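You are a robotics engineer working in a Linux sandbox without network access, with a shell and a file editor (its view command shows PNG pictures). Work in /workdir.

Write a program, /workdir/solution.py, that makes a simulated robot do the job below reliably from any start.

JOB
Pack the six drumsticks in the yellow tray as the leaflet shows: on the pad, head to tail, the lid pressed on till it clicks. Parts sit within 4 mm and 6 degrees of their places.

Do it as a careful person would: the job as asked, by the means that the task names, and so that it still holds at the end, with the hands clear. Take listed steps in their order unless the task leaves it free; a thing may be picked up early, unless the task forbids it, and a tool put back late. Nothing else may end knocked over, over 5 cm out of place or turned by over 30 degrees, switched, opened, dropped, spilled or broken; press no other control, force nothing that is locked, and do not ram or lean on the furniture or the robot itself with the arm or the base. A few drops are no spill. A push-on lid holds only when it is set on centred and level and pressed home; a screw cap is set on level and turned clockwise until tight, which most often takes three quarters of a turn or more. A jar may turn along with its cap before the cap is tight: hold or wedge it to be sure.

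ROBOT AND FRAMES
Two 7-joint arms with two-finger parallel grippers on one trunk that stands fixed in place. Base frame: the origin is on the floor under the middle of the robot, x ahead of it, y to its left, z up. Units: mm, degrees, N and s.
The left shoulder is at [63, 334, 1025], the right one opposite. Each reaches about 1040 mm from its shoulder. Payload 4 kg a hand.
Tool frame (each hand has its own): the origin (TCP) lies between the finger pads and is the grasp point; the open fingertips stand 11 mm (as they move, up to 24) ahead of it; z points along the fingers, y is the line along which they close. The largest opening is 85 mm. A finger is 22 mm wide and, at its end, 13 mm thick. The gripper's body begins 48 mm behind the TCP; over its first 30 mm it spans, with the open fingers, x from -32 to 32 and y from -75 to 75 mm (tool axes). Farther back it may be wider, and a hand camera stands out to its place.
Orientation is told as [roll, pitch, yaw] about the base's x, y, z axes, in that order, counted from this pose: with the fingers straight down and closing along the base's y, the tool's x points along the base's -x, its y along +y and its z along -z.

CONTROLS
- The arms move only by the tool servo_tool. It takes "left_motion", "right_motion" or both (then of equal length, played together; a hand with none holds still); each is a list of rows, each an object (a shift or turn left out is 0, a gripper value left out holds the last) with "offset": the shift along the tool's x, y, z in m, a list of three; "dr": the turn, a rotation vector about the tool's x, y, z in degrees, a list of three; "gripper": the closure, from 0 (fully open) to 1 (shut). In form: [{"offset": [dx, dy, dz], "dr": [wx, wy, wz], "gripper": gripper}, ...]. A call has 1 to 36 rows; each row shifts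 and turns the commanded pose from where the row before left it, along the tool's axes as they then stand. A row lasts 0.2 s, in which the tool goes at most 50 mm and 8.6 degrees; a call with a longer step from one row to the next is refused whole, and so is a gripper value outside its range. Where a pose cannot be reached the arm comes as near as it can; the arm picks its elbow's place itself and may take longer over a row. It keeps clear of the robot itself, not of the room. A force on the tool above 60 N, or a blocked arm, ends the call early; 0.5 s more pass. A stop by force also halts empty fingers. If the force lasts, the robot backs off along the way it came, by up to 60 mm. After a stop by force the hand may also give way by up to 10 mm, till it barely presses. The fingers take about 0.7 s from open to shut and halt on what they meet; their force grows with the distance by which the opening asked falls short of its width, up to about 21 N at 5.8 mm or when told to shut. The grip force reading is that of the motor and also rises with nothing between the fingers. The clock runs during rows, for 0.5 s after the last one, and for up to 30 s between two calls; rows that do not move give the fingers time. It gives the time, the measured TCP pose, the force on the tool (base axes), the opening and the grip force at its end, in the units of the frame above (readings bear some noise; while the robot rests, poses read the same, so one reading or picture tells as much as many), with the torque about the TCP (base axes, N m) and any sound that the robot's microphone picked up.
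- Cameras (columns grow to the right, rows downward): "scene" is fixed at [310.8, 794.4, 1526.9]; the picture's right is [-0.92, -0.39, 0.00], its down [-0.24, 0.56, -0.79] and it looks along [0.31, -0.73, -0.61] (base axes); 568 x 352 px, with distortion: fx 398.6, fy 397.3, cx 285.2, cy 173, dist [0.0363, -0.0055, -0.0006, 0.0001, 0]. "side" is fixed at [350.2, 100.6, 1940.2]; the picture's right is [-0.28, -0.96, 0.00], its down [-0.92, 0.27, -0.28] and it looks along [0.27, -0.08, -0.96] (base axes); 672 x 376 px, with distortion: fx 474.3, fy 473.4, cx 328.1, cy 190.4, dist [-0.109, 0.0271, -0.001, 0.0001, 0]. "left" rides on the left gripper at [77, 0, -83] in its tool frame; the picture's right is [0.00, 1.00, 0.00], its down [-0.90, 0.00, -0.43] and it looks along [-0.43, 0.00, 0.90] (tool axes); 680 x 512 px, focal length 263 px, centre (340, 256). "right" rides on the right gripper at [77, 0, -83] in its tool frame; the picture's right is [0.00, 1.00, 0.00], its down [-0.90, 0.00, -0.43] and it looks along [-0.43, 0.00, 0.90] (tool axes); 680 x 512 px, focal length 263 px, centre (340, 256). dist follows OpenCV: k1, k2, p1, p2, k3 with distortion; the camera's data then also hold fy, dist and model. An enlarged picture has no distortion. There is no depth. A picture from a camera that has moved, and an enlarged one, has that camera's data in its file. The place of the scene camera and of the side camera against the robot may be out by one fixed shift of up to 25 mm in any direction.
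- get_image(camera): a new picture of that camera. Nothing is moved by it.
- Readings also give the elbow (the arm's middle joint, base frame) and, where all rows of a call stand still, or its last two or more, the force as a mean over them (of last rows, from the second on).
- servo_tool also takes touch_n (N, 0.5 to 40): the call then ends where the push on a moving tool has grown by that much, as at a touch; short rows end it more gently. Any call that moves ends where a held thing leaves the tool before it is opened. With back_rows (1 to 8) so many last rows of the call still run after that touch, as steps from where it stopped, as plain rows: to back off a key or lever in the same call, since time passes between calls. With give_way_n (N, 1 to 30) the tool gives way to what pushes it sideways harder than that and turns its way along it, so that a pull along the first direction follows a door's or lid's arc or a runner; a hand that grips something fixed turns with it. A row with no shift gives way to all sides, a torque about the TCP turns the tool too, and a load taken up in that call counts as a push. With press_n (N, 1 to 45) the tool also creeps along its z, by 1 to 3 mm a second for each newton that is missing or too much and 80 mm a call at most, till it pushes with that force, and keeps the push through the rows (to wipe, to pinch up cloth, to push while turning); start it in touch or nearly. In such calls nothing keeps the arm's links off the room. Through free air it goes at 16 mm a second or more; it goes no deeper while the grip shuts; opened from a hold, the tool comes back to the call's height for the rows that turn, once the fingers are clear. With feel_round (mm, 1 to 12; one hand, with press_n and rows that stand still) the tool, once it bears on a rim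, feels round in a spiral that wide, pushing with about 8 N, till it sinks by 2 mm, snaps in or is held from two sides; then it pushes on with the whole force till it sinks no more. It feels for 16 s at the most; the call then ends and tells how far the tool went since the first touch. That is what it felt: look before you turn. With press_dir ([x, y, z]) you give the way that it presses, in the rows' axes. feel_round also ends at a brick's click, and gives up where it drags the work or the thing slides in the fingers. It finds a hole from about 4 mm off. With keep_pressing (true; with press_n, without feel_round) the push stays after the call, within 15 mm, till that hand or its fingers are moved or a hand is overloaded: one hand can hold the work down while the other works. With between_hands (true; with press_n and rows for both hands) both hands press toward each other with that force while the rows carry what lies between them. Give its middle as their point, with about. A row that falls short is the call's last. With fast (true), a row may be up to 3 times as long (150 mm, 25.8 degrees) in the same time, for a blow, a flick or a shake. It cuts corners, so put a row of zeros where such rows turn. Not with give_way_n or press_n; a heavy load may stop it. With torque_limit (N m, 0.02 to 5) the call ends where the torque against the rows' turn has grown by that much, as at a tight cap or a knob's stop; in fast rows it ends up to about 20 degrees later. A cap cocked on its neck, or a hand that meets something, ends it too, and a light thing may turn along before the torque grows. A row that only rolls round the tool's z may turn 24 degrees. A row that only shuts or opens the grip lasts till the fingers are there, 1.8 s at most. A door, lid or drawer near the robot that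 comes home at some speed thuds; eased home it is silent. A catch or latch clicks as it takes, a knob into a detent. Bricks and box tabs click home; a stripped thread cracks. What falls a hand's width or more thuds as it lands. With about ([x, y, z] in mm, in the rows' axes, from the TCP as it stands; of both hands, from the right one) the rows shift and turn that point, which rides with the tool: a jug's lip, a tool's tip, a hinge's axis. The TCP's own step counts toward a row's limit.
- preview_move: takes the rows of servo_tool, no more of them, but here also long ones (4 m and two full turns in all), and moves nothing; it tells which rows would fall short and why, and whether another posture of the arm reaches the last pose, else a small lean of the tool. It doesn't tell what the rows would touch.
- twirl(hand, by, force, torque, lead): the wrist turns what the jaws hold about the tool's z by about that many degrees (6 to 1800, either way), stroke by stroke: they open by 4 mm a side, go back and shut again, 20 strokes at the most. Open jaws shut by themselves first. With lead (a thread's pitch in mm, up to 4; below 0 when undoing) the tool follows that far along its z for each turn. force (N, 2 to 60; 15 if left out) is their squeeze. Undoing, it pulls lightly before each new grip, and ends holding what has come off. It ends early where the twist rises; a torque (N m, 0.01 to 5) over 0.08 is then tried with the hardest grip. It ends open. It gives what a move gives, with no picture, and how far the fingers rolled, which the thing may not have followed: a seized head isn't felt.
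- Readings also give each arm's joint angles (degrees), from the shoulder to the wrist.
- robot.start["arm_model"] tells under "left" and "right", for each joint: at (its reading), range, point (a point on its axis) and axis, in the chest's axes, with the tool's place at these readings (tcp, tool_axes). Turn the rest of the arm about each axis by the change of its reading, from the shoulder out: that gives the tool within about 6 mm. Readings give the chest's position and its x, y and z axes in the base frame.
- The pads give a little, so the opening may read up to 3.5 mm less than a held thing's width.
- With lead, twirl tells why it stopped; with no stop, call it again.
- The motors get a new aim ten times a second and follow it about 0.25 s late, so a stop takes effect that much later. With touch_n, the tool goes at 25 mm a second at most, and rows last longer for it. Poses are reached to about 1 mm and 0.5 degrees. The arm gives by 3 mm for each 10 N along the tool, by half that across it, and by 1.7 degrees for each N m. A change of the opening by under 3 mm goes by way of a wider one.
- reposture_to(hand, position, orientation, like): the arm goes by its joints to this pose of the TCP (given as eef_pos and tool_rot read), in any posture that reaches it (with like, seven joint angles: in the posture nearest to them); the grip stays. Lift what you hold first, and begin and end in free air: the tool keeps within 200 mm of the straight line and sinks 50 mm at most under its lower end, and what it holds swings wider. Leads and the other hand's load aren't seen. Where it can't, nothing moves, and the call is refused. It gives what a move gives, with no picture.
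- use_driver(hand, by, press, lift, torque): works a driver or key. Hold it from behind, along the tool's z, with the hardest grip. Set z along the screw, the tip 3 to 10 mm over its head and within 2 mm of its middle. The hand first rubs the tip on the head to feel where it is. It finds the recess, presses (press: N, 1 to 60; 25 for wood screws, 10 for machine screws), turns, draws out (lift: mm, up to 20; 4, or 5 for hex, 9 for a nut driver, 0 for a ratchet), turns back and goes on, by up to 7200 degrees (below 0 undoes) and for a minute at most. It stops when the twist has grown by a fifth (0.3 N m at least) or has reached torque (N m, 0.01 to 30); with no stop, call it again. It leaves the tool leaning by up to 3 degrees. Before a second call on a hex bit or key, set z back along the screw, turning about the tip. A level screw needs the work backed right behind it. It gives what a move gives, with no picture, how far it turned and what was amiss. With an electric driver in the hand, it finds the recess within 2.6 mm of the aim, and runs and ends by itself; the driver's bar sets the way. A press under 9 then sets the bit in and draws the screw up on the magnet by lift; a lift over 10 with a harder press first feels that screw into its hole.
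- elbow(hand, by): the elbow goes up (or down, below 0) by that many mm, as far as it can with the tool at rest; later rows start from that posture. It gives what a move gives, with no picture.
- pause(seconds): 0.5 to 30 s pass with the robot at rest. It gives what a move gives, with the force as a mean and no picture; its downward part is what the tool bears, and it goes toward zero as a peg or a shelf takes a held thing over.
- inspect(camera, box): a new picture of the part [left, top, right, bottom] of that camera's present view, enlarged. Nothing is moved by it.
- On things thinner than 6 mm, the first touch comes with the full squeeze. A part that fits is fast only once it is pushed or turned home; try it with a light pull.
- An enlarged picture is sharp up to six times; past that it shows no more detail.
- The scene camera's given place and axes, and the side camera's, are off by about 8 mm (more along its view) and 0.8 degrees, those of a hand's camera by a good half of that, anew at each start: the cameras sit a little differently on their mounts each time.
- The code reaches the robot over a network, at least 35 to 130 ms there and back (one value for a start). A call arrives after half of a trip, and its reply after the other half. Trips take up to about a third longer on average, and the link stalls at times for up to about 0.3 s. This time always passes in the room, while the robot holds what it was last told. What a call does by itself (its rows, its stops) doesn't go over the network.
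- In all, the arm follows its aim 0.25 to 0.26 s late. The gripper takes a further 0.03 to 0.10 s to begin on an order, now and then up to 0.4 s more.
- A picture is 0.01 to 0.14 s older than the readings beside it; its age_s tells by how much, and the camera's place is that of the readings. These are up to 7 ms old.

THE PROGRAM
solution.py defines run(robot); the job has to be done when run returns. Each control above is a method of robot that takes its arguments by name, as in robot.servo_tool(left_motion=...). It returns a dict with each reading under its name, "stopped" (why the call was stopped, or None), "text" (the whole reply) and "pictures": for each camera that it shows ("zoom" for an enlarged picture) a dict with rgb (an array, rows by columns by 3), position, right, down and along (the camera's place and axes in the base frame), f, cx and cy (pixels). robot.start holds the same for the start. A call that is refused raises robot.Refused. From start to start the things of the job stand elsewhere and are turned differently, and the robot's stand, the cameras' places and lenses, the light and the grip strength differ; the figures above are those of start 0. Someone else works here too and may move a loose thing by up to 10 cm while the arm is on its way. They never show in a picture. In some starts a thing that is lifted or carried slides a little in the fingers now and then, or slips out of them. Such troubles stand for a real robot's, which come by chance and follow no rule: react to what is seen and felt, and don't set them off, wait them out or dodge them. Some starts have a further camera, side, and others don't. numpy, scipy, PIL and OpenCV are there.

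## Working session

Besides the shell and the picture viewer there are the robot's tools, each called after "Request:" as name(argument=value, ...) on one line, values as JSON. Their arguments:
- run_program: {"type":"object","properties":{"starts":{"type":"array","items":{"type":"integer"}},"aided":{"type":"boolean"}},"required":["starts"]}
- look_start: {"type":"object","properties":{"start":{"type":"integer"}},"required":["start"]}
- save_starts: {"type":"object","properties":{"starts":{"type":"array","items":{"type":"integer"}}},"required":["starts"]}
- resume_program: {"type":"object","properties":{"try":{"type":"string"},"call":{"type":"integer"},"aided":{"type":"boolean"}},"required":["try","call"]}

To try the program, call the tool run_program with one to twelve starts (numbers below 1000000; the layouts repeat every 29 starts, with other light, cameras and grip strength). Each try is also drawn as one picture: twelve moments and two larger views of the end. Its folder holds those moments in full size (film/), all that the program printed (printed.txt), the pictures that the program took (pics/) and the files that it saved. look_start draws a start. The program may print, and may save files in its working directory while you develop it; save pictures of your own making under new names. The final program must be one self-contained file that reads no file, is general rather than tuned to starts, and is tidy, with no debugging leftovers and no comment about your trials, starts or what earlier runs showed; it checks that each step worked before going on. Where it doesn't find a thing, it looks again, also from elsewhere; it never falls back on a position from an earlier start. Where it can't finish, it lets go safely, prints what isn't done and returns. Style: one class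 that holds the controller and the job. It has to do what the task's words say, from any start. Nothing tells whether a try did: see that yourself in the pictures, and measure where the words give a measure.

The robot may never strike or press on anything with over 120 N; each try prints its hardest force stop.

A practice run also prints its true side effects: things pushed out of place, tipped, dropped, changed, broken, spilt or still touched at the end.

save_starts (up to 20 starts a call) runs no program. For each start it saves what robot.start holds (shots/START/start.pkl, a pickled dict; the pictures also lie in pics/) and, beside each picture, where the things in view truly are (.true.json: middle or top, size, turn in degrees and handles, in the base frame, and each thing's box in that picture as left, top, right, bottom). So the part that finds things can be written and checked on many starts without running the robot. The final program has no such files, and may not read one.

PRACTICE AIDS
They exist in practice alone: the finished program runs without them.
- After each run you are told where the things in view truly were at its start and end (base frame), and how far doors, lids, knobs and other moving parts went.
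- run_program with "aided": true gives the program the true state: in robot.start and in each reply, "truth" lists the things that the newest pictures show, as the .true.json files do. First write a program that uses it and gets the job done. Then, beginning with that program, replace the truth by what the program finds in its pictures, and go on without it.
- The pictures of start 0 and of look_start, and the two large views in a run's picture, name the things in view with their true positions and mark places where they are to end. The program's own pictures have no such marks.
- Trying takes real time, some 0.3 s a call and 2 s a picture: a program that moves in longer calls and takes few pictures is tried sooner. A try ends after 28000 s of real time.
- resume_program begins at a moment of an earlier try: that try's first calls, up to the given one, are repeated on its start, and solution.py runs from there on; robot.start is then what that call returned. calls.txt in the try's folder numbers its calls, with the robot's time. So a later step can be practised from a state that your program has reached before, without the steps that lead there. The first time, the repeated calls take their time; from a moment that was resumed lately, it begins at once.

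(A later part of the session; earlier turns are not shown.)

```bash
cd /workdir && sed -n 1,420p dev/sol.py
```

```text
"""Packs six drumsticks head to tail on the pad in the yellow tray and presses the lid on.

All seeing is done with the two hand cameras: a thing is spotted by its colour in a top view and
then measured by fitting its outline to the edges in the picture. Lengths are in mm and angles in
degrees. A pose is a 4 x 4 matrix, in the base frame unless said otherwise. A thing's own frame
has its origin under its middle, z up and x along its length (a drumstick's towards its knob).
"""
from itertools import product
from types import SimpleNamespace as Record

import cv2
import numpy as np
from numpy.linalg import inv, norm
from scipy import ndimage
from scipy.interpolate import PchipInterpolator
from scipy.optimize import least_squares, linear_sum_assignment
from scipy.spatial.transform import Rotation


# ---------------------------------------------------------------------------------- geometry

def turn(vector):
    return Rotation.from_rotvec(np.array(vector, float), degrees=True).as_matrix()


def frame(position=(0, 0, 0), rotation=np.eye(3)):
    pose = np.zeros(np.broadcast_shapes(np.shape(position)[:-1], rotation.shape[:-2]) + (4, 4))
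    pose[..., :3, :3], pose[..., :3, 3], pose[..., 3, 3] = rotation, position, 1
    return pose


def flat(x, y, z, yaw):
    return frame((x, y, z), turn((0, 0, yaw)))


def nudge(step):
    """The pose given by a shift and a rotation vector."""
    return frame(step[:3], turn(step[3:]))


def gap(start, end):
    """The shift and rotation vector from one pose to another, in the axes of the first."""
    step = inv(start) @ end
    return np.r_[step[:3, 3], Rotation.from_matrix(step[:3, :3]).as_rotvec(degrees=True)]


def near(first, second, distance, angle=180):
    step = gap(first, second)
    return norm(step[:3]) <= distance and norm(step[3:]) <= angle


def raised(pose, height):
    return frame((0, 0, height)) @ pose


def moved(pose, points):
    return points @ np.swapaxes(pose[..., :3, :3], -1, -2) + pose[..., None, :3, 3]


def unit(vectors):
    return vectors / np.maximum(norm(vectors, axis=-1, keepdims=True), 1e-9)


def box(xs, ys, zs):
    return np.array(list(product(xs, ys, zs)), float)


def wrap(angle):
    return (angle + 180) % 360 - 180


def heading(vector):
    return np.degrees(np.arctan2(vector[..., 1], vector[..., 0]))


def pointing(yaw, lean):
    """Tool axes: fingers down, turned by yaw, then leant by a level rotation vector."""
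    return turn(np.asarray(lean) @ np.eye(3)[:2]) @ turn(np.multiply.outer(yaw, UP)) @ DOWN


def slopes(poses):
    """The angles by which the x and the y axis point upwards."""
    return np.degrees(np.arcsin(poses[..., 2, :2].clip(-1, 1)))


def yaw_and_lean(pose):
    lean = unit(np.cross(-UP, pose[:3, 2])) * np.degrees(np.arccos(np.clip(-pose[2, 2], -1, 1)))
    return heading((turn(-lean) @ pose[:3, :3] @ DOWN)[:, 0]), lean[:2]


def fingertip(opening):
    """How far the fingertips stand ahead of the TCP."""
    return np.sqrt(57.1 ** 2 - (opening / 2 - 5) ** 2) - 32


def slab(size, rim=None):
    """Points on a box's top or, with rim, on its rim and on a floor inside at that height."""
    half = np.divide(size[:2], 2)
    points = box(*(np.linspace(-side, side, int(side / 1.5)) for side in half), size[2:])
    if rim:
        points[(np.abs(points[:, :2]) < half - 5).all(1), 2] = rim
    return points


def drumstick_skin():
    """Points and normals of a drumstick's surface, as a grid of rings along its length."""
    x, half_width, half_height, middle = np.array([
        (-62.5, 0, 0, 18.2), (-61.5, 5.9, 5.5, 18.3), (-59, 11.5, 9.7, 18.3), (-55, 16, 13.2, 18.2),
        (-49, 19.7, 15.8, 18.2), (-42, 22.3, 17.3, 18.2), (-34, 22.7, 17.6, 18.3),
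        (-25, 22.1, 17.2, 18.2), (-15, 20.2, 15.8, 17.6), (-5, 16.7, 13.4, 16.4),
        (5, 13.7, 11.2, 15.1), (15, 11, 9.4, 13.8), (25, 8.9, 7.9, 12.7), (35, 7.8, 7.1, 11.9),
        (43, 8.3, 7.4, 11.6), (49, 9.9, 8.1, 11.3), (54, 11.7, 9, 10.8), (58, 10.6, 7.8, 10.8),
        (61, 7.2, 5.2, 10.7), (62.5, 0, 0, 10.6)]).T
    along, around = np.linspace(0, np.pi, 49)[1:-1, None], np.linspace(0, 2 * np.pi, 25)
    a, b, z = (PchipInterpolator(np.arccos(x / x[0]), values)(along)
               for values in (half_width, half_height, middle))
    cos, sin = np.cos(around), np.sin(around)
    points = np.dstack([x[0] * np.cos(along) + 0 * cos, a * cos, z + b * sin])
    ring = np.dstack([0 * a * cos, -a * sin, b * cos])
    return points, unit(np.cross(ring, np.gradient(points, axis=0)))


# --------------------------------------------------------------------------------- the robot

UP = np.array([0, 0, 1.0])
DOWN = np.diag([-1.0, 1.0, -1.0])
SIDES = {'left': 1, 'right': -1}
SHOULDER = np.array([60, 330, 1025.0])
UPPER_ARM, FOREARM, WRIST = 420.8, 314.3, 309.5
EASY_JOINTS = [0, 15, 0, 80, 0, 90, 0]
CAMERA = frame((77, 0, -83), turn((0, -25.47, 0)) @ turn((0, 0, 90)))
CAMERA_HULL = np.vstack([box((98,), (-22, 22), (-70, -105)), box((60,), (-22, 22), (-60,))])
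HAND_HULL = np.vstack([CAMERA_HULL, box((-32, 32), (-75, 75), (-48,)), box((-45, 80), (-48, 48), (-170,))])

# -------------------------------------------------------------------------------- the things

TRAY = (241.7, 143.7, 30)
TRAY_FLOOR = 7
PAD = (180, 56, 3)
PLAY = 3                 # of the pad in its recess in the tray's floor
LID = (250, 152, 47.5)
LABEL = (100, 40)
STRIPE = 11.7
SKIN, SKIN_NORMALS = drumstick_skin()
SPINE = frame((-34, 0, 18.3), turn((0, 5, 0)))   # the line about which a drumstick rolls
ROLLS = (0, 31, -31, 69, -69, 111, -111, 147, -147, 180)   # the angles at which it comes to rest

# What the fingertips keep off: they may touch a floor, but pass a little over all else.
SURFACES = {'tray': slab((*TRAY[:2], TRAY[2] + 1), TRAY_FLOOR), 'pad': slab(PAD),
            'lid': slab((*LID[:2], 40)), 'drumstick': SKIN.reshape(-1, 3) + 2.7 * UP,
            'ground': slab((110, 140, 4))}

# For each part: its bounding box; the points where the fingers may hold it, the best first; its
# width there; how far the fingertips go past such a point, and by how much less they may; the
# opening they come with; the leans that the grasp allows; and the distance and angle from its
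# place beyond which the part is set again.
PARTS = {
    'pad': Record(size=PAD, holds=[(x, 0, 1.5) for x in (0, 30, -30, 60, -60)], width=56, bite=4.5,
                  spare=4, opening=65, pitches=range(-35, 36, 5), rolls=[0], tolerance=(2.3, 2.2)),
    'drumstick': Record(size=(125, 46, 36), holds=[(-31, 0, 18.3)], width=45.5, bite=2.5, spare=6,
                        opening=62, pitches=range(-35, 36, 5), rolls=range(-40, 41, 5),
                        tolerance=(2.9, 4.5)),
    'lid': Record(size=LID, holds=[(0, 0, 42)], width=46, bite=5, spare=0, opening=66,
                  pitches=range(-20, 21, 5), rolls=range(-6, 7, 2), tolerance=(3.9, 3)),
}

# The leaflet's steps, each with its place in the tray's frame: the pad, three drumsticks one
# way, three the other way between them, and the lid.
STEPS = [Record(kind='pad', place=flat(0, 0, 4, 0)),
         *(Record(kind='drumstick', place=flat(36.6 * (slot - 2.5), -2.6 * way, TRAY_FLOOR, 90 * way))
           for slot, way in ((0, 1), (2, 1), (4, 1), (1, -1), (3, -1), (5, -1))),
         Record(kind='lid', place=flat(0, 0, 24, 0))]

COUNTER_HEIGHTS = np.arange(750, 930, 25)   # the heights at which the tray is sought at first
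FALLEN_HEIGHTS = (4, 18, 32)                # those over the counter at which a lost part is sought
SIGHT = 480              # things farther from under the camera look too small to be told apart
LIFT = 60                # parts are carried this far over their places
CLOSE = 12               # the height of the last aim before a part goes in
SQUEEZE = 15             # the fingers are told to close by this much more than a part's width
STRADDLE = 64            # the opening with which the fingertips come down to slide the pad
DRIFT = 0.1              # a dropped drumstick slips towards its head by this share of the drop
RIGHTING = 60            # one move rolls a drumstick back by up to this angle
RELAY = 45               # the cost of setting a part down on the way and taking it anew

# Weights of a picture's channels (yellow, white, red, warm, bright) that fall off at an edge.
YELLOW_EDGE, WHITE_EDGE, RED_EDGE = np.eye(5)[:3]
LABEL_EDGE = 0.45 * WHITE_EDGE      # faint edges beside the label belong to the clear lid
SKIN_EDGE = np.array([0, 0.6, 1.5, 1.5, 0.5])
TRACE_STEP = 0.25
OUTLINE_TRUST = {'tray': 0.5, 'pad': 3, 'drumstick': 0.3, 'lid': 1}

# How far a pose may be from its guess: along the thing's x, y, z and about them.
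ROUGH = np.array([8, 8, 8, 3, 4, 7])
FALLEN = np.array([5, 5, 6, 4, 5, 4])
LYING = np.array([5, 5, 3, 1.5, 2, 4])
ROLLED = np.array([3, 3, 2, 1, 1.5, 3])
HELD = np.array([4, 3, 4, 2, 5, 3])
STANDING = np.array([3, 3, 1, 0.1, 0.1, 1.5])


def new_job(kind, hand, pose, grasp, target, cost, sliding=None):
    """One move of a part by one hand, from its pose to a target. The grasp is the tool's pose in
    the part's frame. If the part is being packed, place is the target in the tray's frame. If it
    isn't lifted, it is sliding 'between' or 'under' the fingertips."""
    return Record(kind=kind, hand=hand, pose=pose, grasp=grasp, target=target, cost=cost,
                  sliding=sliding, place=None)


def changed(job, **changes):
    return Record(**{**vars(job), **changes})


class Packer:
    """The controller and the job."""

    def __init__(self, robot):
        self.robot, self.state = robot, robot.start
        self.random = np.random.default_rng(0)
        self.mount = {hand: np.eye(4) for hand in SIDES}     # each camera's error on its mount
        self.shift = {hand: np.zeros(3) for hand in SIDES}   # makes both cameras agree
        self.bias = {hand: np.zeros(3) for hand in SIDES}    # from the reading to the camera's tool
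        self.balance = {}
        self.parked = set()
        self.job = self.load = None
        self.clicked = False
        self.counter = self.tray = self.leaflet = None
        self.loose = {kind: [] for kind in PARTS}
        self.rests = {kind: [] for kind in PARTS}            # where parts lay before they were taken
        self.examined = []                                   # poses of drumsticks whose roll is certain
        self.packed = set()
        self.misses = []                                     # grasps that came to nothing
        self.doubts = 0                                      # jobs in a row that took hold of nothing
        self.lost_at = None
        self.begun = 0
        self.surveys = 0

    # ------------------------------------------------------------------------------ moving

    def call(self, control, **arguments):
        self.state = getattr(self.robot, control)(**arguments)
        self.clicked |= any(word in str(self.state.get('heard')) for word in ('snap', 'click'))
        return self.state

    def reading(self, hand):
        angles = Rotation.from_euler('xyz', self.state[f'{hand}_tool_rot'], degrees=True)
        return frame(self.state[f'{hand}_eef_pos'], angles.as_matrix() @ DOWN)

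    def tool(self, hand):
        return frame(self.shift[hand] + self.bias[hand]) @ self.reading(hand)

    def opening(self, hand):
        return self.state[f'{hand}_gripper_width']

    def roll(self, hand):
        return -SIDES[hand] * self.state[f'{hand}_joint angles'][6]

    def grip(self, hand, opening):
        closure = float(np.clip((85.3 - opening) / 84.7, 0, 1))
        self.call('servo_tool', **{f'{hand}_motion': [{'gripper': closure}]})

    @staticmethod
    def posture(hand, poses):
        """With the elbow up: the wrist's distance and bearing, its bend and its roll."""
        fingers = poses[..., :3, 2]
        reach = poses[..., :3, 3] - WRIST * fingers - SHOULDER * (1, SIDES[hand], 1)
        span, along = norm(reach, axis=-1, keepdims=True), unit(reach)
        cos = np.clip((span ** 2 + FOREARM ** 2 - UPPER_ARM ** 2) / (2 * span * FOREARM), -1, 1)
        forearm = cos * along - np.sqrt(1 - cos ** 2) * unit(UP - along[..., 2:] * along)
        hinge = np.einsum('...i,...ij->...j', np.cross(forearm, fingers), poses[..., :3, :3])
        return Record(span=span[..., 0], bearing=heading(reach),
                      bend=np.degrees(np.arccos((forearm * fingers).sum(-1))),
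                      roll=np.degrees(np.arctan2(hinge[..., 0], -hinge[..., 1])))

    def strain(self, hand, poses):
        """0 for easy poses, 1 at the arm's limits and more beyond them."""
        arm = self.posture(hand, poses)
        return np.max([0 * arm.span, (arm.span - 695) / 32, (arm.bend - 100) / 13,
                       (45 - arm.bend) / 10, (np.abs(arm.roll) - 140) / 28], axis=0)

    def room(self, poses, points=HAND_HULL):
        """How far these points of the tool keep from the leaflet."""
        if self.leaflet is None:
            return np.full(poses.shape[:-2], np.inf)
        return moved(inv(self.leaflet) @ poses, points)[..., 2].min(-1)

    def effort(self, hand, poses):
        """What it costs to go to these poses; infinite where the hand can't or mustn't."""
        strain, room = self.strain(hand, poses), self.room(poses)
        free = (room > 8) & (moved(poses, CAMERA_HULL)[..., 2].min(-1) > self.counter + 50)
        return np.where(free & (strain < 1), 12 * strain ** 2 + np.maximum(25 - room, 0), np.inf)

    @staticmethod
    def shares(distance, angle, stride):
        """The progress after each row of a move that starts and ends gently."""
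        count = int(np.ceil(max(distance / stride, angle / 7.5, 1e-3)))
        steps = np.ones(count) if count < 3 else np.r_[0.5, np.ones(count - 1), 0.5]
        return np.cumsum(steps) / steps.sum()

    def route(self, hand, start, roll, goal, loaded):
        """Poses along a way to the goal that suits the wrist and keeps off the leaflet."""
        (yaw, lean), (end_yaw, end_lean) = yaw_and_lean(start), yaw_and_lean(goal)
        first, last = self.posture(hand, start), self.posture(hand, goal)
        swing = last.bearing - first.bearing + last.roll - roll
        swing += wrap(end_yaw - yaw - swing)
        shift = goal[:3, 3] - start[:3, 3]
        angle = abs(swing) + norm(end_lean - lean)
        hull = HAND_HULL
        if loaded:
            x, y, z = PARTS[loaded.kind].size
            corners = box((-x / 2, x / 2), (-y / 2, y / 2), (0, z))
            hull = np.vstack([hull, moved(loaded.held, corners)])
        ways = []
        for back, up in ((0, 0), (25, 10), (50, 20), (80, 35), (120, 50), (160, 70)):
            share = self.shares(norm(shift) + 2.5 * back, angle, 30 if loaded else 40)
            bow = np.outer(np.sin(np.pi * share), (-back, 0, up))
            if loaded:
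                slant = gap(start, frame(rotation=turn(-swing * UP)) @ goal)[3:]
                axes = turn(np.outer(share * swing, UP)) @ start[:3, :3] @ turn(np.outer(share, slant))
            else:
                axes = pointing(yaw + share * swing, lean + np.outer(share, end_lean - lean))
            poses = frame(start[:3, 3] + np.outer(share, shift) + bow, axes)
            room, strain = self.room(poses, hull), self.strain(hand, poses)
            spare = min(25, self.room(start, hull) - 2, room[-1] - 2)
            detour = back / (12 if loaded else 200)     # a load should stay over the counter
            ways.append((max(spare - room.min(), 0) + 100 * max(strain.max() - 1, 0) + detour, poses))
        return min(ways, key=lambda way: way[0])[1]

    @staticmethod
    def rows(start, poses):
        steps = (gap(a, b) for a, b in zip([start, *poses], poses))
        return [{'offset': (step[:3] / 1000).tolist(), 'dr': step[3:].tolist()} for step in steps]

    def follow(self, hand, poses, **limits):
        """Goes through the poses; False if something stopped the arm or it fell short."""
        self.parked.discard(hand)
        rows = self.rows(self.tool(hand), poses)
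        for first in range(0, len(rows), 36):
            if first and not near(self.tool(hand), poses[first - 1], 15, 6):
                return False
            if self.call('servo_tool', **{f'{hand}_motion': rows[first:first + 36]}, **limits)['stopped']:
                return False
        return True

    def can_follow(self, hand, poses):
        try:
            reply = self.robot.preview_move(**{f'{hand}_motion': self.rows(self.tool(hand), poses)})
        except self.robot.Refused:
            return False
        return 'fall short' not in reply['text']

    def glide(self, hand, goal, stride=15, **limits):
        """A short, straight move."""
        start = self.tool(hand)
        step = gap(start, goal)
        shares = self.shares(norm(step[:3]), 2 * norm(step[3:]), stride)
        return self.follow(hand, [start @ nudge(share * step) for share in shares], **limits)

    def settle(self, hand, goal, touch=5):
        """Goes to the goal gently and exactly; False if the hand meets something."""
        for _ in range(4):
            if near(self.tool(hand), goal, 0.7, 0.4):
                break
            if not self.glide(hand, goal, stride=5, touch_n=touch):
                return False
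        return True

    def travel(self, hand, goal):
        """A long move through free air; tells whether the hand got there."""
        done = self.follow(hand, self.route(hand, self.tool(hand), self.roll(hand), goal, self.load))
        return done and near(self.tool(hand), goal, 10, 4)

    def park(self, hand):
        """Takes the hand out of the way and eases the arm's posture."""
        if hand in self.parked:
            return
        position = np.array([400, 400 * SIDES[hand], 1120.0])
        home = frame(position, pointing(180, (0, 0)))
        self.travel(hand, home)
        joints = self.state[f'{hand}_joint angles']
        if joints[1] < 0 or abs(joints[4]) > 25 or not near(self.tool(hand), home, 15, 5):
            try:
                self.call('reposture_to', hand=hand, position=position.tolist(),
                          orientation=[0, 0, 180], like=EASY_JOINTS)
            except self.robot.Refused:
                pass
        self.parked.add(hand)

    @staticmethod
    def other(hand):
        return 'left' if hand == 'right' else 'right'

    def make_way(self, hand):
        self.park(self.other(hand))

    # ------------------------------------------------------------------------------ seeing

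    def look(self, hand):
        """A picture of the hand's camera, with its colours balanced and the gripper masked."""
        shot = self.robot.get_image(camera=hand)['pictures'][hand]
        axes = Rotation.from_matrix(np.array([shot['right'], shot['down'], shot['along']]).T)
        rgb = cv2.GaussianBlur(shot['rgb'].astype(np.float32), (0, 0), 0.8)
        if hand not in self.balance:
            self.balance[hand] = self.grey_balance(rgb)
        rgb = np.minimum(rgb * self.balance[hand], 255 * self.balance[hand].min())
        r, g, b = rgb.transpose(2, 0, 1)
        yellow = np.minimum(r, g) - b
        picture = Record(hand=hand, given=frame(shot['position'], axes.as_matrix()), rgb=rgb,
                         f=shot['f'], centre=np.array([shot['cx'], shot['cy']]) - 0.5,
                         channels=np.dstack([yellow, rgb.min(2), r - g, r - b, r, yellow / (r + 20)]),
                         tints=self.tints(rgb), clear=np.ones(r.shape, np.float32))
        self.bias[hand] = (picture.given @ inv(CAMERA) - self.reading(hand))[:3, 3]
        half, tip = self.opening(hand) / 2, fingertip(self.opening(hand))
        pieces = (box((-11, 10), (half, half + 8), (tip, tip - 38)),
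                  box((-12, 12), (half + 5, half + 16), (tip - 22, tip - 45)),
                  np.vstack([box((12,), (half + 8, half + 20), (tip - 38,)),
                             box((-7, 9), (half + 38,), (tip - 50, tip - 62))]),
                  np.vstack([box((19,), (half - 2, half + 14), (tip - 42,)), box((19,), (6, 36), (-80,))]),
                  box((13,), (half / 2 + 28, 110), (-54, -80)),
                  box((11,), (0, 50), (-47, -85)))
        for piece, side in product(pieces, (1, -1)):
```

```bash
cd /workdir && sed -n 420,830p dev/sol.py
```

```text
        for piece, side in product(pieces, (1, -1)):
            self.cover(picture, moved(self.tool(hand), piece * (1, side, 1)))
        return picture

    @staticmethod
    def grey_balance(rgb):
        """The gains of red, green and blue that make the commonest pale colour grey."""
        colours, gains = rgb[(rgb.min(2) > 30) & (rgb.max(2) < 240)], np.ones(3, np.float32)
        for paleness in (0.3, 0.5, 0.7, 0.8, 0.85, 0.85):
            grey = colours[(colours * gains).min(1) > paleness * (colours * gains).max(1)]
            if len(grey):
                gains = np.median(grey.mean(1, keepdims=True) / grey, axis=0)
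        return gains

    @staticmethod
    def tints(rgb):
        """How much each pixel has each thing's colour, from 0 to 1."""
        r, g, b = rgb.transpose(2, 0, 1) / (rgb.max(2) + 10)
        white, pale = rgb.min(2), np.min([r, g, b], axis=0)
        skin = np.min([(r - b - 0.03) / 0.12, (r - g - 0.35 * (r - b)) / 0.03, (0.55 - r + g) / 0.1], axis=0)
        glare = (rgb[..., 0] > 0.98 * rgb.max()) & (pale > 0.65)     # may hide any pale colour
        values = {'tray': (np.minimum(r, g) - b - 0.12) / 0.25,
                  'pad': np.minimum(white / np.percentile(white, 97), (pale - 0.45) / 0.2),
                  'lid': (r - np.maximum(g, b) - 0.25) / 0.25,
                  'drumstick': np.maximum(skin, 0.4 * glare)}
        return {kind: value.clip(0, 1).astype(np.float32) for kind, value in values.items()}

    def camera(self, picture):
        return frame(self.shift[picture.hand]) @ picture.given @ self.mount[picture.hand]

    def project(self, picture, points):
        """Pixels of points; those behind the camera land far outside the picture."""
        local = moved(inv(self.camera(picture)), points)
        pixels = picture.f * local[..., :2] / np.maximum(local[..., 2:], 1) + picture.centre
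        return np.where(local[..., 2:] > 1, pixels.clip(-9000, 9000), -9000).astype(np.float32)

    def cover(self, picture, points):
        """Masks the part of a picture that a body with these corners hides."""
        hull = cv2.convexHull(self.project(picture, points).round().astype(np.int32))
        cv2.fillConvexPoly(picture.clear, hull, 0)
        cv2.polylines(picture.clear, [hull], True, 0, 3)

    @staticmethod
    def outline(kind, eye):
        """A thing's outline as seen from a point in its frame: points, normals and edge colours."""
        if kind == 'drumstick':
            facing = (SKIN_NORMALS * (SKIN - eye)).sum(-1)
            both = np.dstack([SKIN, SKIN_NORMALS])
            found = []
            for a, b in ((np.s_[:-1], np.s_[1:]), (np.s_[:, :-1], np.s_[:, 1:])):
                turns = facing[a] * facing[b] < 0
                share = facing[a][turns] / (facing[a][turns] - facing[b][turns])
                found.append(both[a][turns] + share[:, None] * (both[b][turns] - both[a][turns]))
            found = np.vstack(found)
            return found[:, :3], unit(found[:, 3:]), np.tile(SKIN_EDGE, (len(found), 1))
        if kind == 'lid':
            x, y = np.divide(LABEL, 2)
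            top, line, corner = LID[2], y - STRIPE, 2
            edges = [((-x, line), (-x, -y), LABEL_EDGE), ((-x, -y), (x, -y), LABEL_EDGE),
                     ((x, -y), (x, line), LABEL_EDGE), ((x, line), (x, y), RED_EDGE),
                     ((x, y), (-x, y), RED_EDGE), ((-x, y), (-x, line), RED_EDGE),
                     ((-x, line), (x, line), RED_EDGE)]
        else:
            size, colour, corner = (TRAY, YELLOW_EDGE, 14) if kind == 'tray' else (PAD, WHITE_EDGE, 3)
            x, y, top = np.divide(size, (2, 2, 1))
            corners = [(-x, -y), (x, -y), (x, y), (-x, y)]
            edges = [(corners[side - 1], corners[side], colour) for side in range(4)]
        points, normals, colours = [], [], []
        for start, end, colour in edges:
            start, end = np.r_[start, top], np.r_[end, top]
            length, along = norm(end - start), unit(end - start)
            if kind == 'tray' and (eye - start) @ np.cross(along, UP) > 0:
                start[2] = top / 2
            stations = np.linspace(corner, length - corner, int(8 + length / 8))
            points.append(start + np.outer(stations, along))
            normals += [unit(np.cross(along, eye - start))] * len(stations)
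            colours += [colour] * len(stations)
        return np.vstack(points), np.array(normals), np.array(colours)

    def trace(self, kind, pose, pictures, offsets):
        """For the outline's points in view: the edge strength at offsets across the outline,
        how a step of the pose shifts them, how exact they are and the tint inside them.
        Also the share in view."""
        traces, in_view = [], 0
        for picture in pictures:
            eye = (inv(pose) @ self.camera(picture))[:3, 3]
            points, normals, colours = self.outline(kind, eye)
            pixels = self.project(picture, moved(pose, points[:, None] + offsets[:, None] * normals[:, None]))
            clear = cv2.remap(picture.clear, pixels, None, cv2.INTER_LINEAR) > 0.99
            shown = clear[:, len(offsets) // 2]
            if shown.mean() < 0.2:
                continue
            grain = norm(points - eye, axis=1) / picture.f
            blur = max(0.8 * np.median(grain) / TRACE_STEP, 1)
            values = cv2.remap(picture.channels, pixels, None, cv2.INTER_LINEAR, None, cv2.BORDER_REPLICATE)
            fall = -4 * blur * ndimage.gaussian_filter1d(values, blur, axis=1, order=1, mode='nearest')
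            strength = (fall[..., :5] * colours[:, None]).max(2)
            slack = 0.3 + 0.7 * grain
            if kind == 'tray':
                # Shade inside the tray dims its yellow without paling it. Where the camera sees
                # a wall from outside, the outline may lie anywhere between its top and its foot.
                strength = np.minimum(strength, 500 * fall[..., 5])
                slack += 18 * np.maximum(-normals[:, 2], 0)
            strength = strength.clip(0) * clear
            levers = np.hstack([normals, np.radians(np.cross(points, normals))])
            tint = cv2.remap(picture.tints[kind], pixels[:, :1], None, cv2.INTER_LINEAR)[:, 0]
            traces.append((strength[shown], levers[shown], slack[shown], tint[shown]))
            in_view = max(in_view, shown.mean())
        return [np.concatenate(column) for column in zip(*traces)], in_view

    def fit(self, kind, guess, pictures, spread):
        """The pose near the guess whose outline lies best on the pictures' edges, with the share
        of the outline that edges support and the weight of each of its degrees of freedom."""
        result = Record(pose=guess, support=0, in_view=0)
        for search in (1, 0.4, 0):
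            middle = int((4 + 2 * search * (spread[:3].max() + spread[3:].max())) / TRACE_STEP)
            offsets = np.arange(-middle, middle + 1) * TRACE_STEP
            traces, in_view = self.trace(kind, result.pose, pictures, offsets)
            if not traces:
                return Record(pose=guess, support=0, in_view=0)
            strength, levers, slack, tint = traces
            peaks = strength >= ndimage.maximum_filter1d(strength, 5, axis=1)
            edges = peaks * strength ** 2 / (strength ** 2 + 12 ** 2)
            strayed = gap(guess, result.pose)
            step = self.best_step(edges, levers, search, strayed, spread) if search else np.zeros(6)
            for width in (3, 3, 2.5, 2, 2, 1.5, 1.5, 1.5):
                misses = (offsets - (levers @ step)[:, None]) / (width * slack[:, None])
                pull = edges * np.exp(-0.5 * misses ** 2)
                weights = OUTLINE_TRUST[kind] * pull.max(1) / slack ** 2
                weight = levers.T @ (weights[:, None] * levers)
                step = np.linalg.solve(weight + np.diag(spread ** -2.0),
                                       levers.T @ (weights * offsets[pull.argmax(1)]) - strayed / spread ** 2)
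            result = Record(pose=result.pose @ nudge(step), support=pull.max(1).mean(),
                            in_view=in_view, weight=weight)
        if kind in ('pad', 'drumstick'):
            result.support *= min(tint.mean() / 0.35, 1)
        elif kind == 'lid':
            result.support *= 1.15     # makes up for the low weight of the label's white edges
        return result

    def refit(self, kind, guess, pictures, spread, others=()):
        """Fits a thing that is most likely at the guess; other poses must fit clearly better."""
        best = self.fit(kind, guess, pictures, spread / 4)
        for starts, scale, enough in ((others, 0.4, 0.92), ((guess, *others), 1, 0.85), ((guess, *others), 2.5, 0.8)):
            if starts and best.support < enough:
                fit = max((self.fit(kind, start, pictures, spread * scale) for start in starts),
                          key=lambda fit: fit.support)
                best = fit if fit.support > best.support + 0.05 else best
        return best

    def locate(self, kind, guess, pictures, spread=LYING):
        """Fits a lying part. A drumstick that lies about upright may have rolled a little."""
        base = self.upright(guess) if kind == 'drumstick' else guess
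        if np.abs(slopes(base)).max() < 4:
            base = self.level(base)
        if kind != 'drumstick':
            return self.refit(kind, base, pictures, spread)
        first, *others = sorted(ROLLS, key=lambda angle: abs(wrap(angle - self.twist(guess))))
        others = [self.rolled(base, angle) for angle in others if max(abs(angle), abs(first)) < 45]
        return self.refit(kind, self.rolled(base, first), pictures, spread, others)

    @staticmethod
    def level(pose):
        return flat(*pose[:3, 3], heading(pose[:, 0]))

    @staticmethod
    def twist(pose):
        """The angle by which a drumstick lies rolled."""
        return np.degrees(np.arctan2(*(pose @ SPINE)[2, 1:3]))

    def rolled(self, pose, angle):
        """A drumstick's pose if it lay rolled by this angle. It lies higher on its narrow side."""
        now = self.twist(pose)
        rise = 5 * (np.sin(np.radians(angle)) ** 2 - np.sin(np.radians(now)) ** 2)
        return raised(pose @ SPINE @ frame(rotation=turn((angle - now, 0, 0))) @ inv(SPINE), rise)

    def upright(self, pose):
        return self.rolled(pose, 0)

    def laid_flat(self, pose):
        """A drumstick's pose if it lay level and upright with its head where it is."""
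        upright = self.upright(pose)
        level = self.level(upright)
        return frame((upright @ SPINE - level @ SPINE)[:3, 3]) @ level

    def best_step(self, edges, levers, search, strayed, spread):
        """Tries many steps of a pose, ever closer to the best, for the one that meets most edges."""
        points, middle = np.arange(len(edges)), edges.shape[1] // 2
        steps = np.zeros((1, 6))
        for scale in (1, 0.4, 0.2, 0.1):
            jitter = self.random.normal(size=(1200, 6)) * spread * search * scale
            steps = np.vstack([steps, np.resize(steps, jitter.shape) + jitter])
            width = max(middle * scale / 10, 2)
            field = ndimage.maximum_filter1d(edges, int(2 * width) | 1, axis=1)
            field = ndimage.gaussian_filter1d(field, width, axis=1)
            columns = np.rint(steps @ levers.T / TRACE_STEP + middle).astype(int).clip(0, 2 * middle)
            score = field[points, columns].mean(1) - 0.004 * (((strayed + steps) / spread) ** 2).sum(1)
            steps = steps[np.argsort(-score)[:20]]
        return steps[0]

    def spot(self, kind, picture, height):
        """Scores and rough poses of the places where a thing standing at this height may be."""
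        cell = 3
        points, _, colours = self.outline(kind, np.array([0, 0, 1e4]))
        if kind == 'lid':
            points = points[colours @ RED_EDGE > 0]
        points = points[np.argsort(heading(points - points.mean(0)))]
        xs, ys = np.meshgrid(np.arange(330, 1050, cell), np.arange(-810, 810, cell))
        ground = np.dstack([xs, ys, np.full(xs.shape, height + points[:, 2].mean())])
        view = cv2.remap(picture.tints[kind] * picture.clear, self.project(picture, ground), None, cv2.INTER_LINEAR)
        half = int(norm(points[:, :2], axis=1).max() / cell) + 5
        yaws, scores = np.arange(0, 360 if kind in ('drumstick', 'lid') else 180, 10), []
        for yaw in yaws:
            shape = np.zeros((2 * half + 1, 2 * half + 1), np.uint8)
            corners = moved(flat(0, 0, 0, yaw), points)[:, :2] / cell + half
            cv2.fillPoly(shape, [np.rint(corners).astype(np.int32)], 1)
            inside = shape - cv2.erode(shape, np.ones((15, 15)))
            around = cv2.dilate(shape, np.ones((7, 7))) - shape
            scores.append(cv2.filter2D(view, -1, inside / inside.sum() - around / around.sum(),
                                       borderType=cv2.BORDER_CONSTANT))
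        best, turned = np.max(scores, axis=0), np.argmax(scores, axis=0)
        in_sight = norm((ground - self.camera(picture)[:3, 3])[..., :2], axis=2) < SIGHT
        peaks = (best >= ndimage.maximum_filter(best, 11)) & (best > 0.15) & in_sight
        return [(score, flat(x, y, height, yaw))
                for score, x, y, yaw in zip(best[peaks], xs[peaks], ys[peaks], yaws[turned[peaks]])]

    def find(self, kind, pictures, heights, known=(), wanted=1):
        """Fits of up to so many things of this kind that aren't known yet, the surest first."""
        hints = [hint for picture, height in product(pictures, heights)
                 for hint in self.spot(kind, picture, height)
                 if self.room(hint[1], np.zeros((1, 3))) > 0]
        tried, fits, found = [], [], []
        for score, pose in sorted(hints, key=lambda hint: -hint[0]):
            plain = [fit.pose for fit in fits if fit.merit > 0.95]
            if len(tried) == 50 or len(plain) == wanted:
                break
            if self.among(pose, tried, 10) or self.among(pose, [*known, *plain], 20):
                continue
            tried.append(pose)
            fit = self.fit(kind, pose, pictures, ROUGH)
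            if kind != 'tray' and self.sure(fit, 0.45) and not self.among(fit.pose, [*known, *plain], 25):
                fit = self.locate(kind, fit.pose, pictures, FALLEN)
            if self.sure(fit, 0.7) and not self.among(fit.pose, [*known, *plain], 25):
                fit.merit = fit.support * min(fit.in_view / 0.8, 1) + score / 4
                fits.append(fit)
        for fit in sorted(fits, key=lambda fit: -fit.merit):
            if not self.among(fit.pose, [other.pose for other in found], 25):
                found.append(fit)
        return found[:wanted]

    @staticmethod
    def among(pose, poses, distance):
        """Whether one of the poses lies near this one and along the same line."""
        return any(norm((pose - other) @ (0, 0, 15, 1)) < distance and abs(pose[:, 0] @ other[:, 0]) > 0.95
                   for other in poses)

    @staticmethod
    def sure(fit, support=0.55, in_view=0.45):
        return fit.support > support and fit.in_view > in_view

    def find_leaflet(self, pictures):
        """Finds the plane of the leaflet's face by matching its print between pictures."""
        sift, rays, cloud = cv2.SIFT_create(2000), [], [np.zeros((0, 3))]
        for picture in pictures:
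            grey = picture.rgb.mean(2).astype(np.uint8)
            marks, looks = sift.detectAndCompute(grey, picture.clear.astype(np.uint8))
            pixels = (cv2.KeyPoint_convert(marks) - picture.centre) / picture.f
            camera = self.camera(picture)
            rays.append((camera[:3, 3], unit(np.c_[pixels, np.ones(len(marks))] @ camera[:3, :3].T), looks))
        for (eye, ways, looks), (other_eye, other_ways, other_looks) in zip(rays, rays[1:]):
            pairs = np.array([(best.queryIdx, best.trainIdx)
                              for best, second in cv2.BFMatcher().knnMatch(looks, other_looks, k=2)
                              if best.distance < 0.8 * second.distance], int).reshape(-1, 2)
            a, b = ways[pairs[:, 0]], other_ways[pairs[:, 1]]
            across = np.cross(a, b)
            depth = (np.cross(other_eye - eye, b) * across).sum(1) / ((across ** 2).sum(1) + 1e-9)
            meet = (np.abs(unit(across) @ (other_eye - eye)) < 5) & (depth > 150) & (depth < 900)
            cloud.append(eye + depth[meet, None] * a[meet])
        cloud = np.vstack(cloud)
        cloud = cloud[cloud[:, 2] > self.counter + 20]
        if len(cloud) < 20:
            return False
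        trios = cloud[self.random.integers(len(cloud), size=(2000, 3))]
        normals = unit(np.cross(trios[:, 1] - trios[:, 0], trios[:, 2] - trios[:, 0]))
        on_plane = np.abs(np.einsum('tpi,ti->tp', cloud - trios[:, :1], normals)) < 4
        face = cloud[on_plane[np.argmax(on_plane.sum(1) * (np.abs(normals[:, 0]) > 0.6))]]
        if len(face) < 15:
            return False
        axes = np.linalg.svd(face - face.mean(0), full_matrices=False)[2].T
        self.leaflet = frame(face.mean(0), axes * -np.sign(axes[0, 2]))
        return True

    # ------------------------------------------------------------------- knowing the scene

    def sweep(self):
        """Pictures of the counter from a row of stations, which differ from sweep to sweep."""
        x, y, z = ((450, 0, 1130), (500, 70, 1080), (410, -60, 1160))[self.surveys % 3]
        self.surveys += 1
        pictures = []
        for hand, side in SIDES.items():
            self.make_way(hand)
            for station in (400, 230, 60)[::side]:
                self.travel(hand, frame((x + 60, side * (station + y), z), pointing(180, (0, -35))))
                pictures.append(self.look(hand))
        return pictures

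    def vantages(self, hand, pose, size):
        """Tool poses from which the hand's camera sees the whole of a box from above."""
        count = 6000
        x, y, z = np.divide(size, (2, 2, 1))
        eyes = moved(pose, self.random.uniform((15 - x, 10 - y, 190), (x - 15, y - 10, 300), (count, 3)))
        axes = pointing(self.random.uniform(-180, 180, count), self.random.uniform(-35, 35, (count, 2)))
        poses = frame(eyes - axes @ CAMERA[:3, 3], axes)
        corners = moved(inv(poses @ CAMERA) @ pose, box((-x, x), (-y, y), (z,)))
        right, down = np.moveaxis(corners[..., :2] / corners[..., 2:], -1, 0)
        framed = ((np.abs(right) < 1.15) & (down > -0.85) & (down < 0.3)).all(1) & ((down < 0.1).sum(1) > 2)
        return poses[framed & (self.effort(hand, poses) < 7) & (poses[:, 2, 3] > self.counter + 115)]

    def views(self, hand, pose, size, count=2):
        """Pictures of a box from above, one after the other and each from somewhere else."""
        poses = self.vantages(hand, pose, size)
        if len(poses) < 5:
            hand = self.other(hand)
            poses = self.vantages(hand, pose, size)
        eyes = (poses @ CAMERA)[:, :3, 3]
        costs = norm(eyes - pose[:3, 3] - 170 * UP, axis=1)
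        for _ in range(min(count, len(poses))):
            self.make_way(hand)
            best = np.argmin(costs + np.abs(self.posture(hand, poses).roll - self.roll(hand)) / 2)
            costs += 3 * np.maximum(90 - norm((eyes - eyes[best])[:, :2], axis=1), 0)
            self.travel(hand, poses[best])
            yield self.look(hand)

    def calibrate(self, hand):
        """Finds how the camera sits on its mount, by views of the tray from many sides."""
        self.make_way(hand)
        poses = self.vantages(hand, self.tray, TRAY)
        if len(poses) < 6:
            return False
        traits = np.hstack([poses[:, :3, :3].reshape(-1, 9), poses[:, :3, 3] / 150])
        chosen = [0]
        for _ in range(6):
            chosen.append(norm(traits[:, None] - traits[chosen], axis=2).min(1).argmax())
        poses = poses[chosen[1:]]
        views = []
        for pose in poses[np.argsort(self.posture(hand, poses).roll)]:
            self.travel(hand, pose)
            picture = self.look(hand)
            fit = self.fit('tray', self.tray, [picture], np.array([8, 8, 8, 1, 1, 2]))
            if not self.sure(fit, 0.8):
                fit = max([fit] + self.find('tray', [picture], COUNTER_HEIGHTS), key=lambda fit: fit.support)
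            if not self.sure(fit, 0.8):
                continue
            if not near(fit.pose, self.tray, 30, 6):
                views.clear()
            self.tray = flat(*fit.pose[:3, 3], heading(fit.pose[:, 0]))
            views.append((picture.given, inv(self.camera(picture)) @ fit.pose,
                          np.linalg.cholesky(fit.weight + 1e-6 * np.eye(6)).T))
        if len(views) < 5:
            return False

        def misfit(values):
            mount, tray = nudge(values[:6]), flat(*values[6:])
            return np.concatenate([root @ gap(given @ mount @ seen, tray) for given, seen, root in views]
                                  + [values[:6] / (8, 8, 8, 1, 1, 1)])

        best = least_squares(misfit, np.r_[np.zeros(6), self.tray[:3, 3], heading(self.tray[:, 0])])
        if norm(best.fun) > 15:
            return False
        self.mount[hand], self.tray = nudge(best.x[:6]), flat(*best.x[6:])
        self.counter = self.tray[2, 3]
        return True

    def track_tray(self, picture, seek=True):
        """Measures the tray anew; if it isn't where it was, seeks it in the whole picture."""
        fit = self.refit('tray', self.tray, [picture], STANDING)
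        if seek and not self.sure(fit, 0.65):
            fit = max([fit] + self.find('tray', [picture], [self.counter]), key=lambda fit: fit.support)
        if fit.support < 0.5:
            return False
        step = gap(self.tray, self.standing(fit.pose))
        if not seek or norm(step) < 5:
            step *= np.diag(fit.weight) > 4     # only the directions that the picture shows well
        self.tray = self.tray @ nudge(step)
        return True

    def standing(self, tray):
        """The tray's pose on the counter, with the same end called its front as before."""
        before = heading(self.tray[:, 0])
        return flat(*tray[:2, 3], self.counter, before + wrap(2 * (heading(tray[:, 0]) - before)) / 2)

    def places(self, kind):
        return [self.tray @ STEPS[index].place for index in self.packed if STEPS[index].kind == kind]

    def take_stock(self, kind, pictures, heights=(8,)):
        """Brings the list of loose parts up to date, as far as the pictures show them."""
        seen, unseen, wanted = [], [], len(self.open_steps(kind))
        for pose in self.loose[kind]:
            fit = self.locate(kind, pose, pictures)
            if fit.in_view < 0.7:
                unseen.append(pose)
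            elif self.sure(fit, 0.7) and not self.among(fit.pose, seen + self.places(kind), 20):
                seen.append(fit.pose)
        known = seen + [pose for pose in unseen if not self.among(pose, seen, 25)]
        if len(known) < wanted:
            fits = self.find(kind, pictures, self.counter + np.array(heights),
                             known + self.places(kind), wanted - len(known))
            known += [fit.pose for fit in fits]
        self.loose[kind] = known[:wanted]

    def seek(self, hand, kind, point):
```

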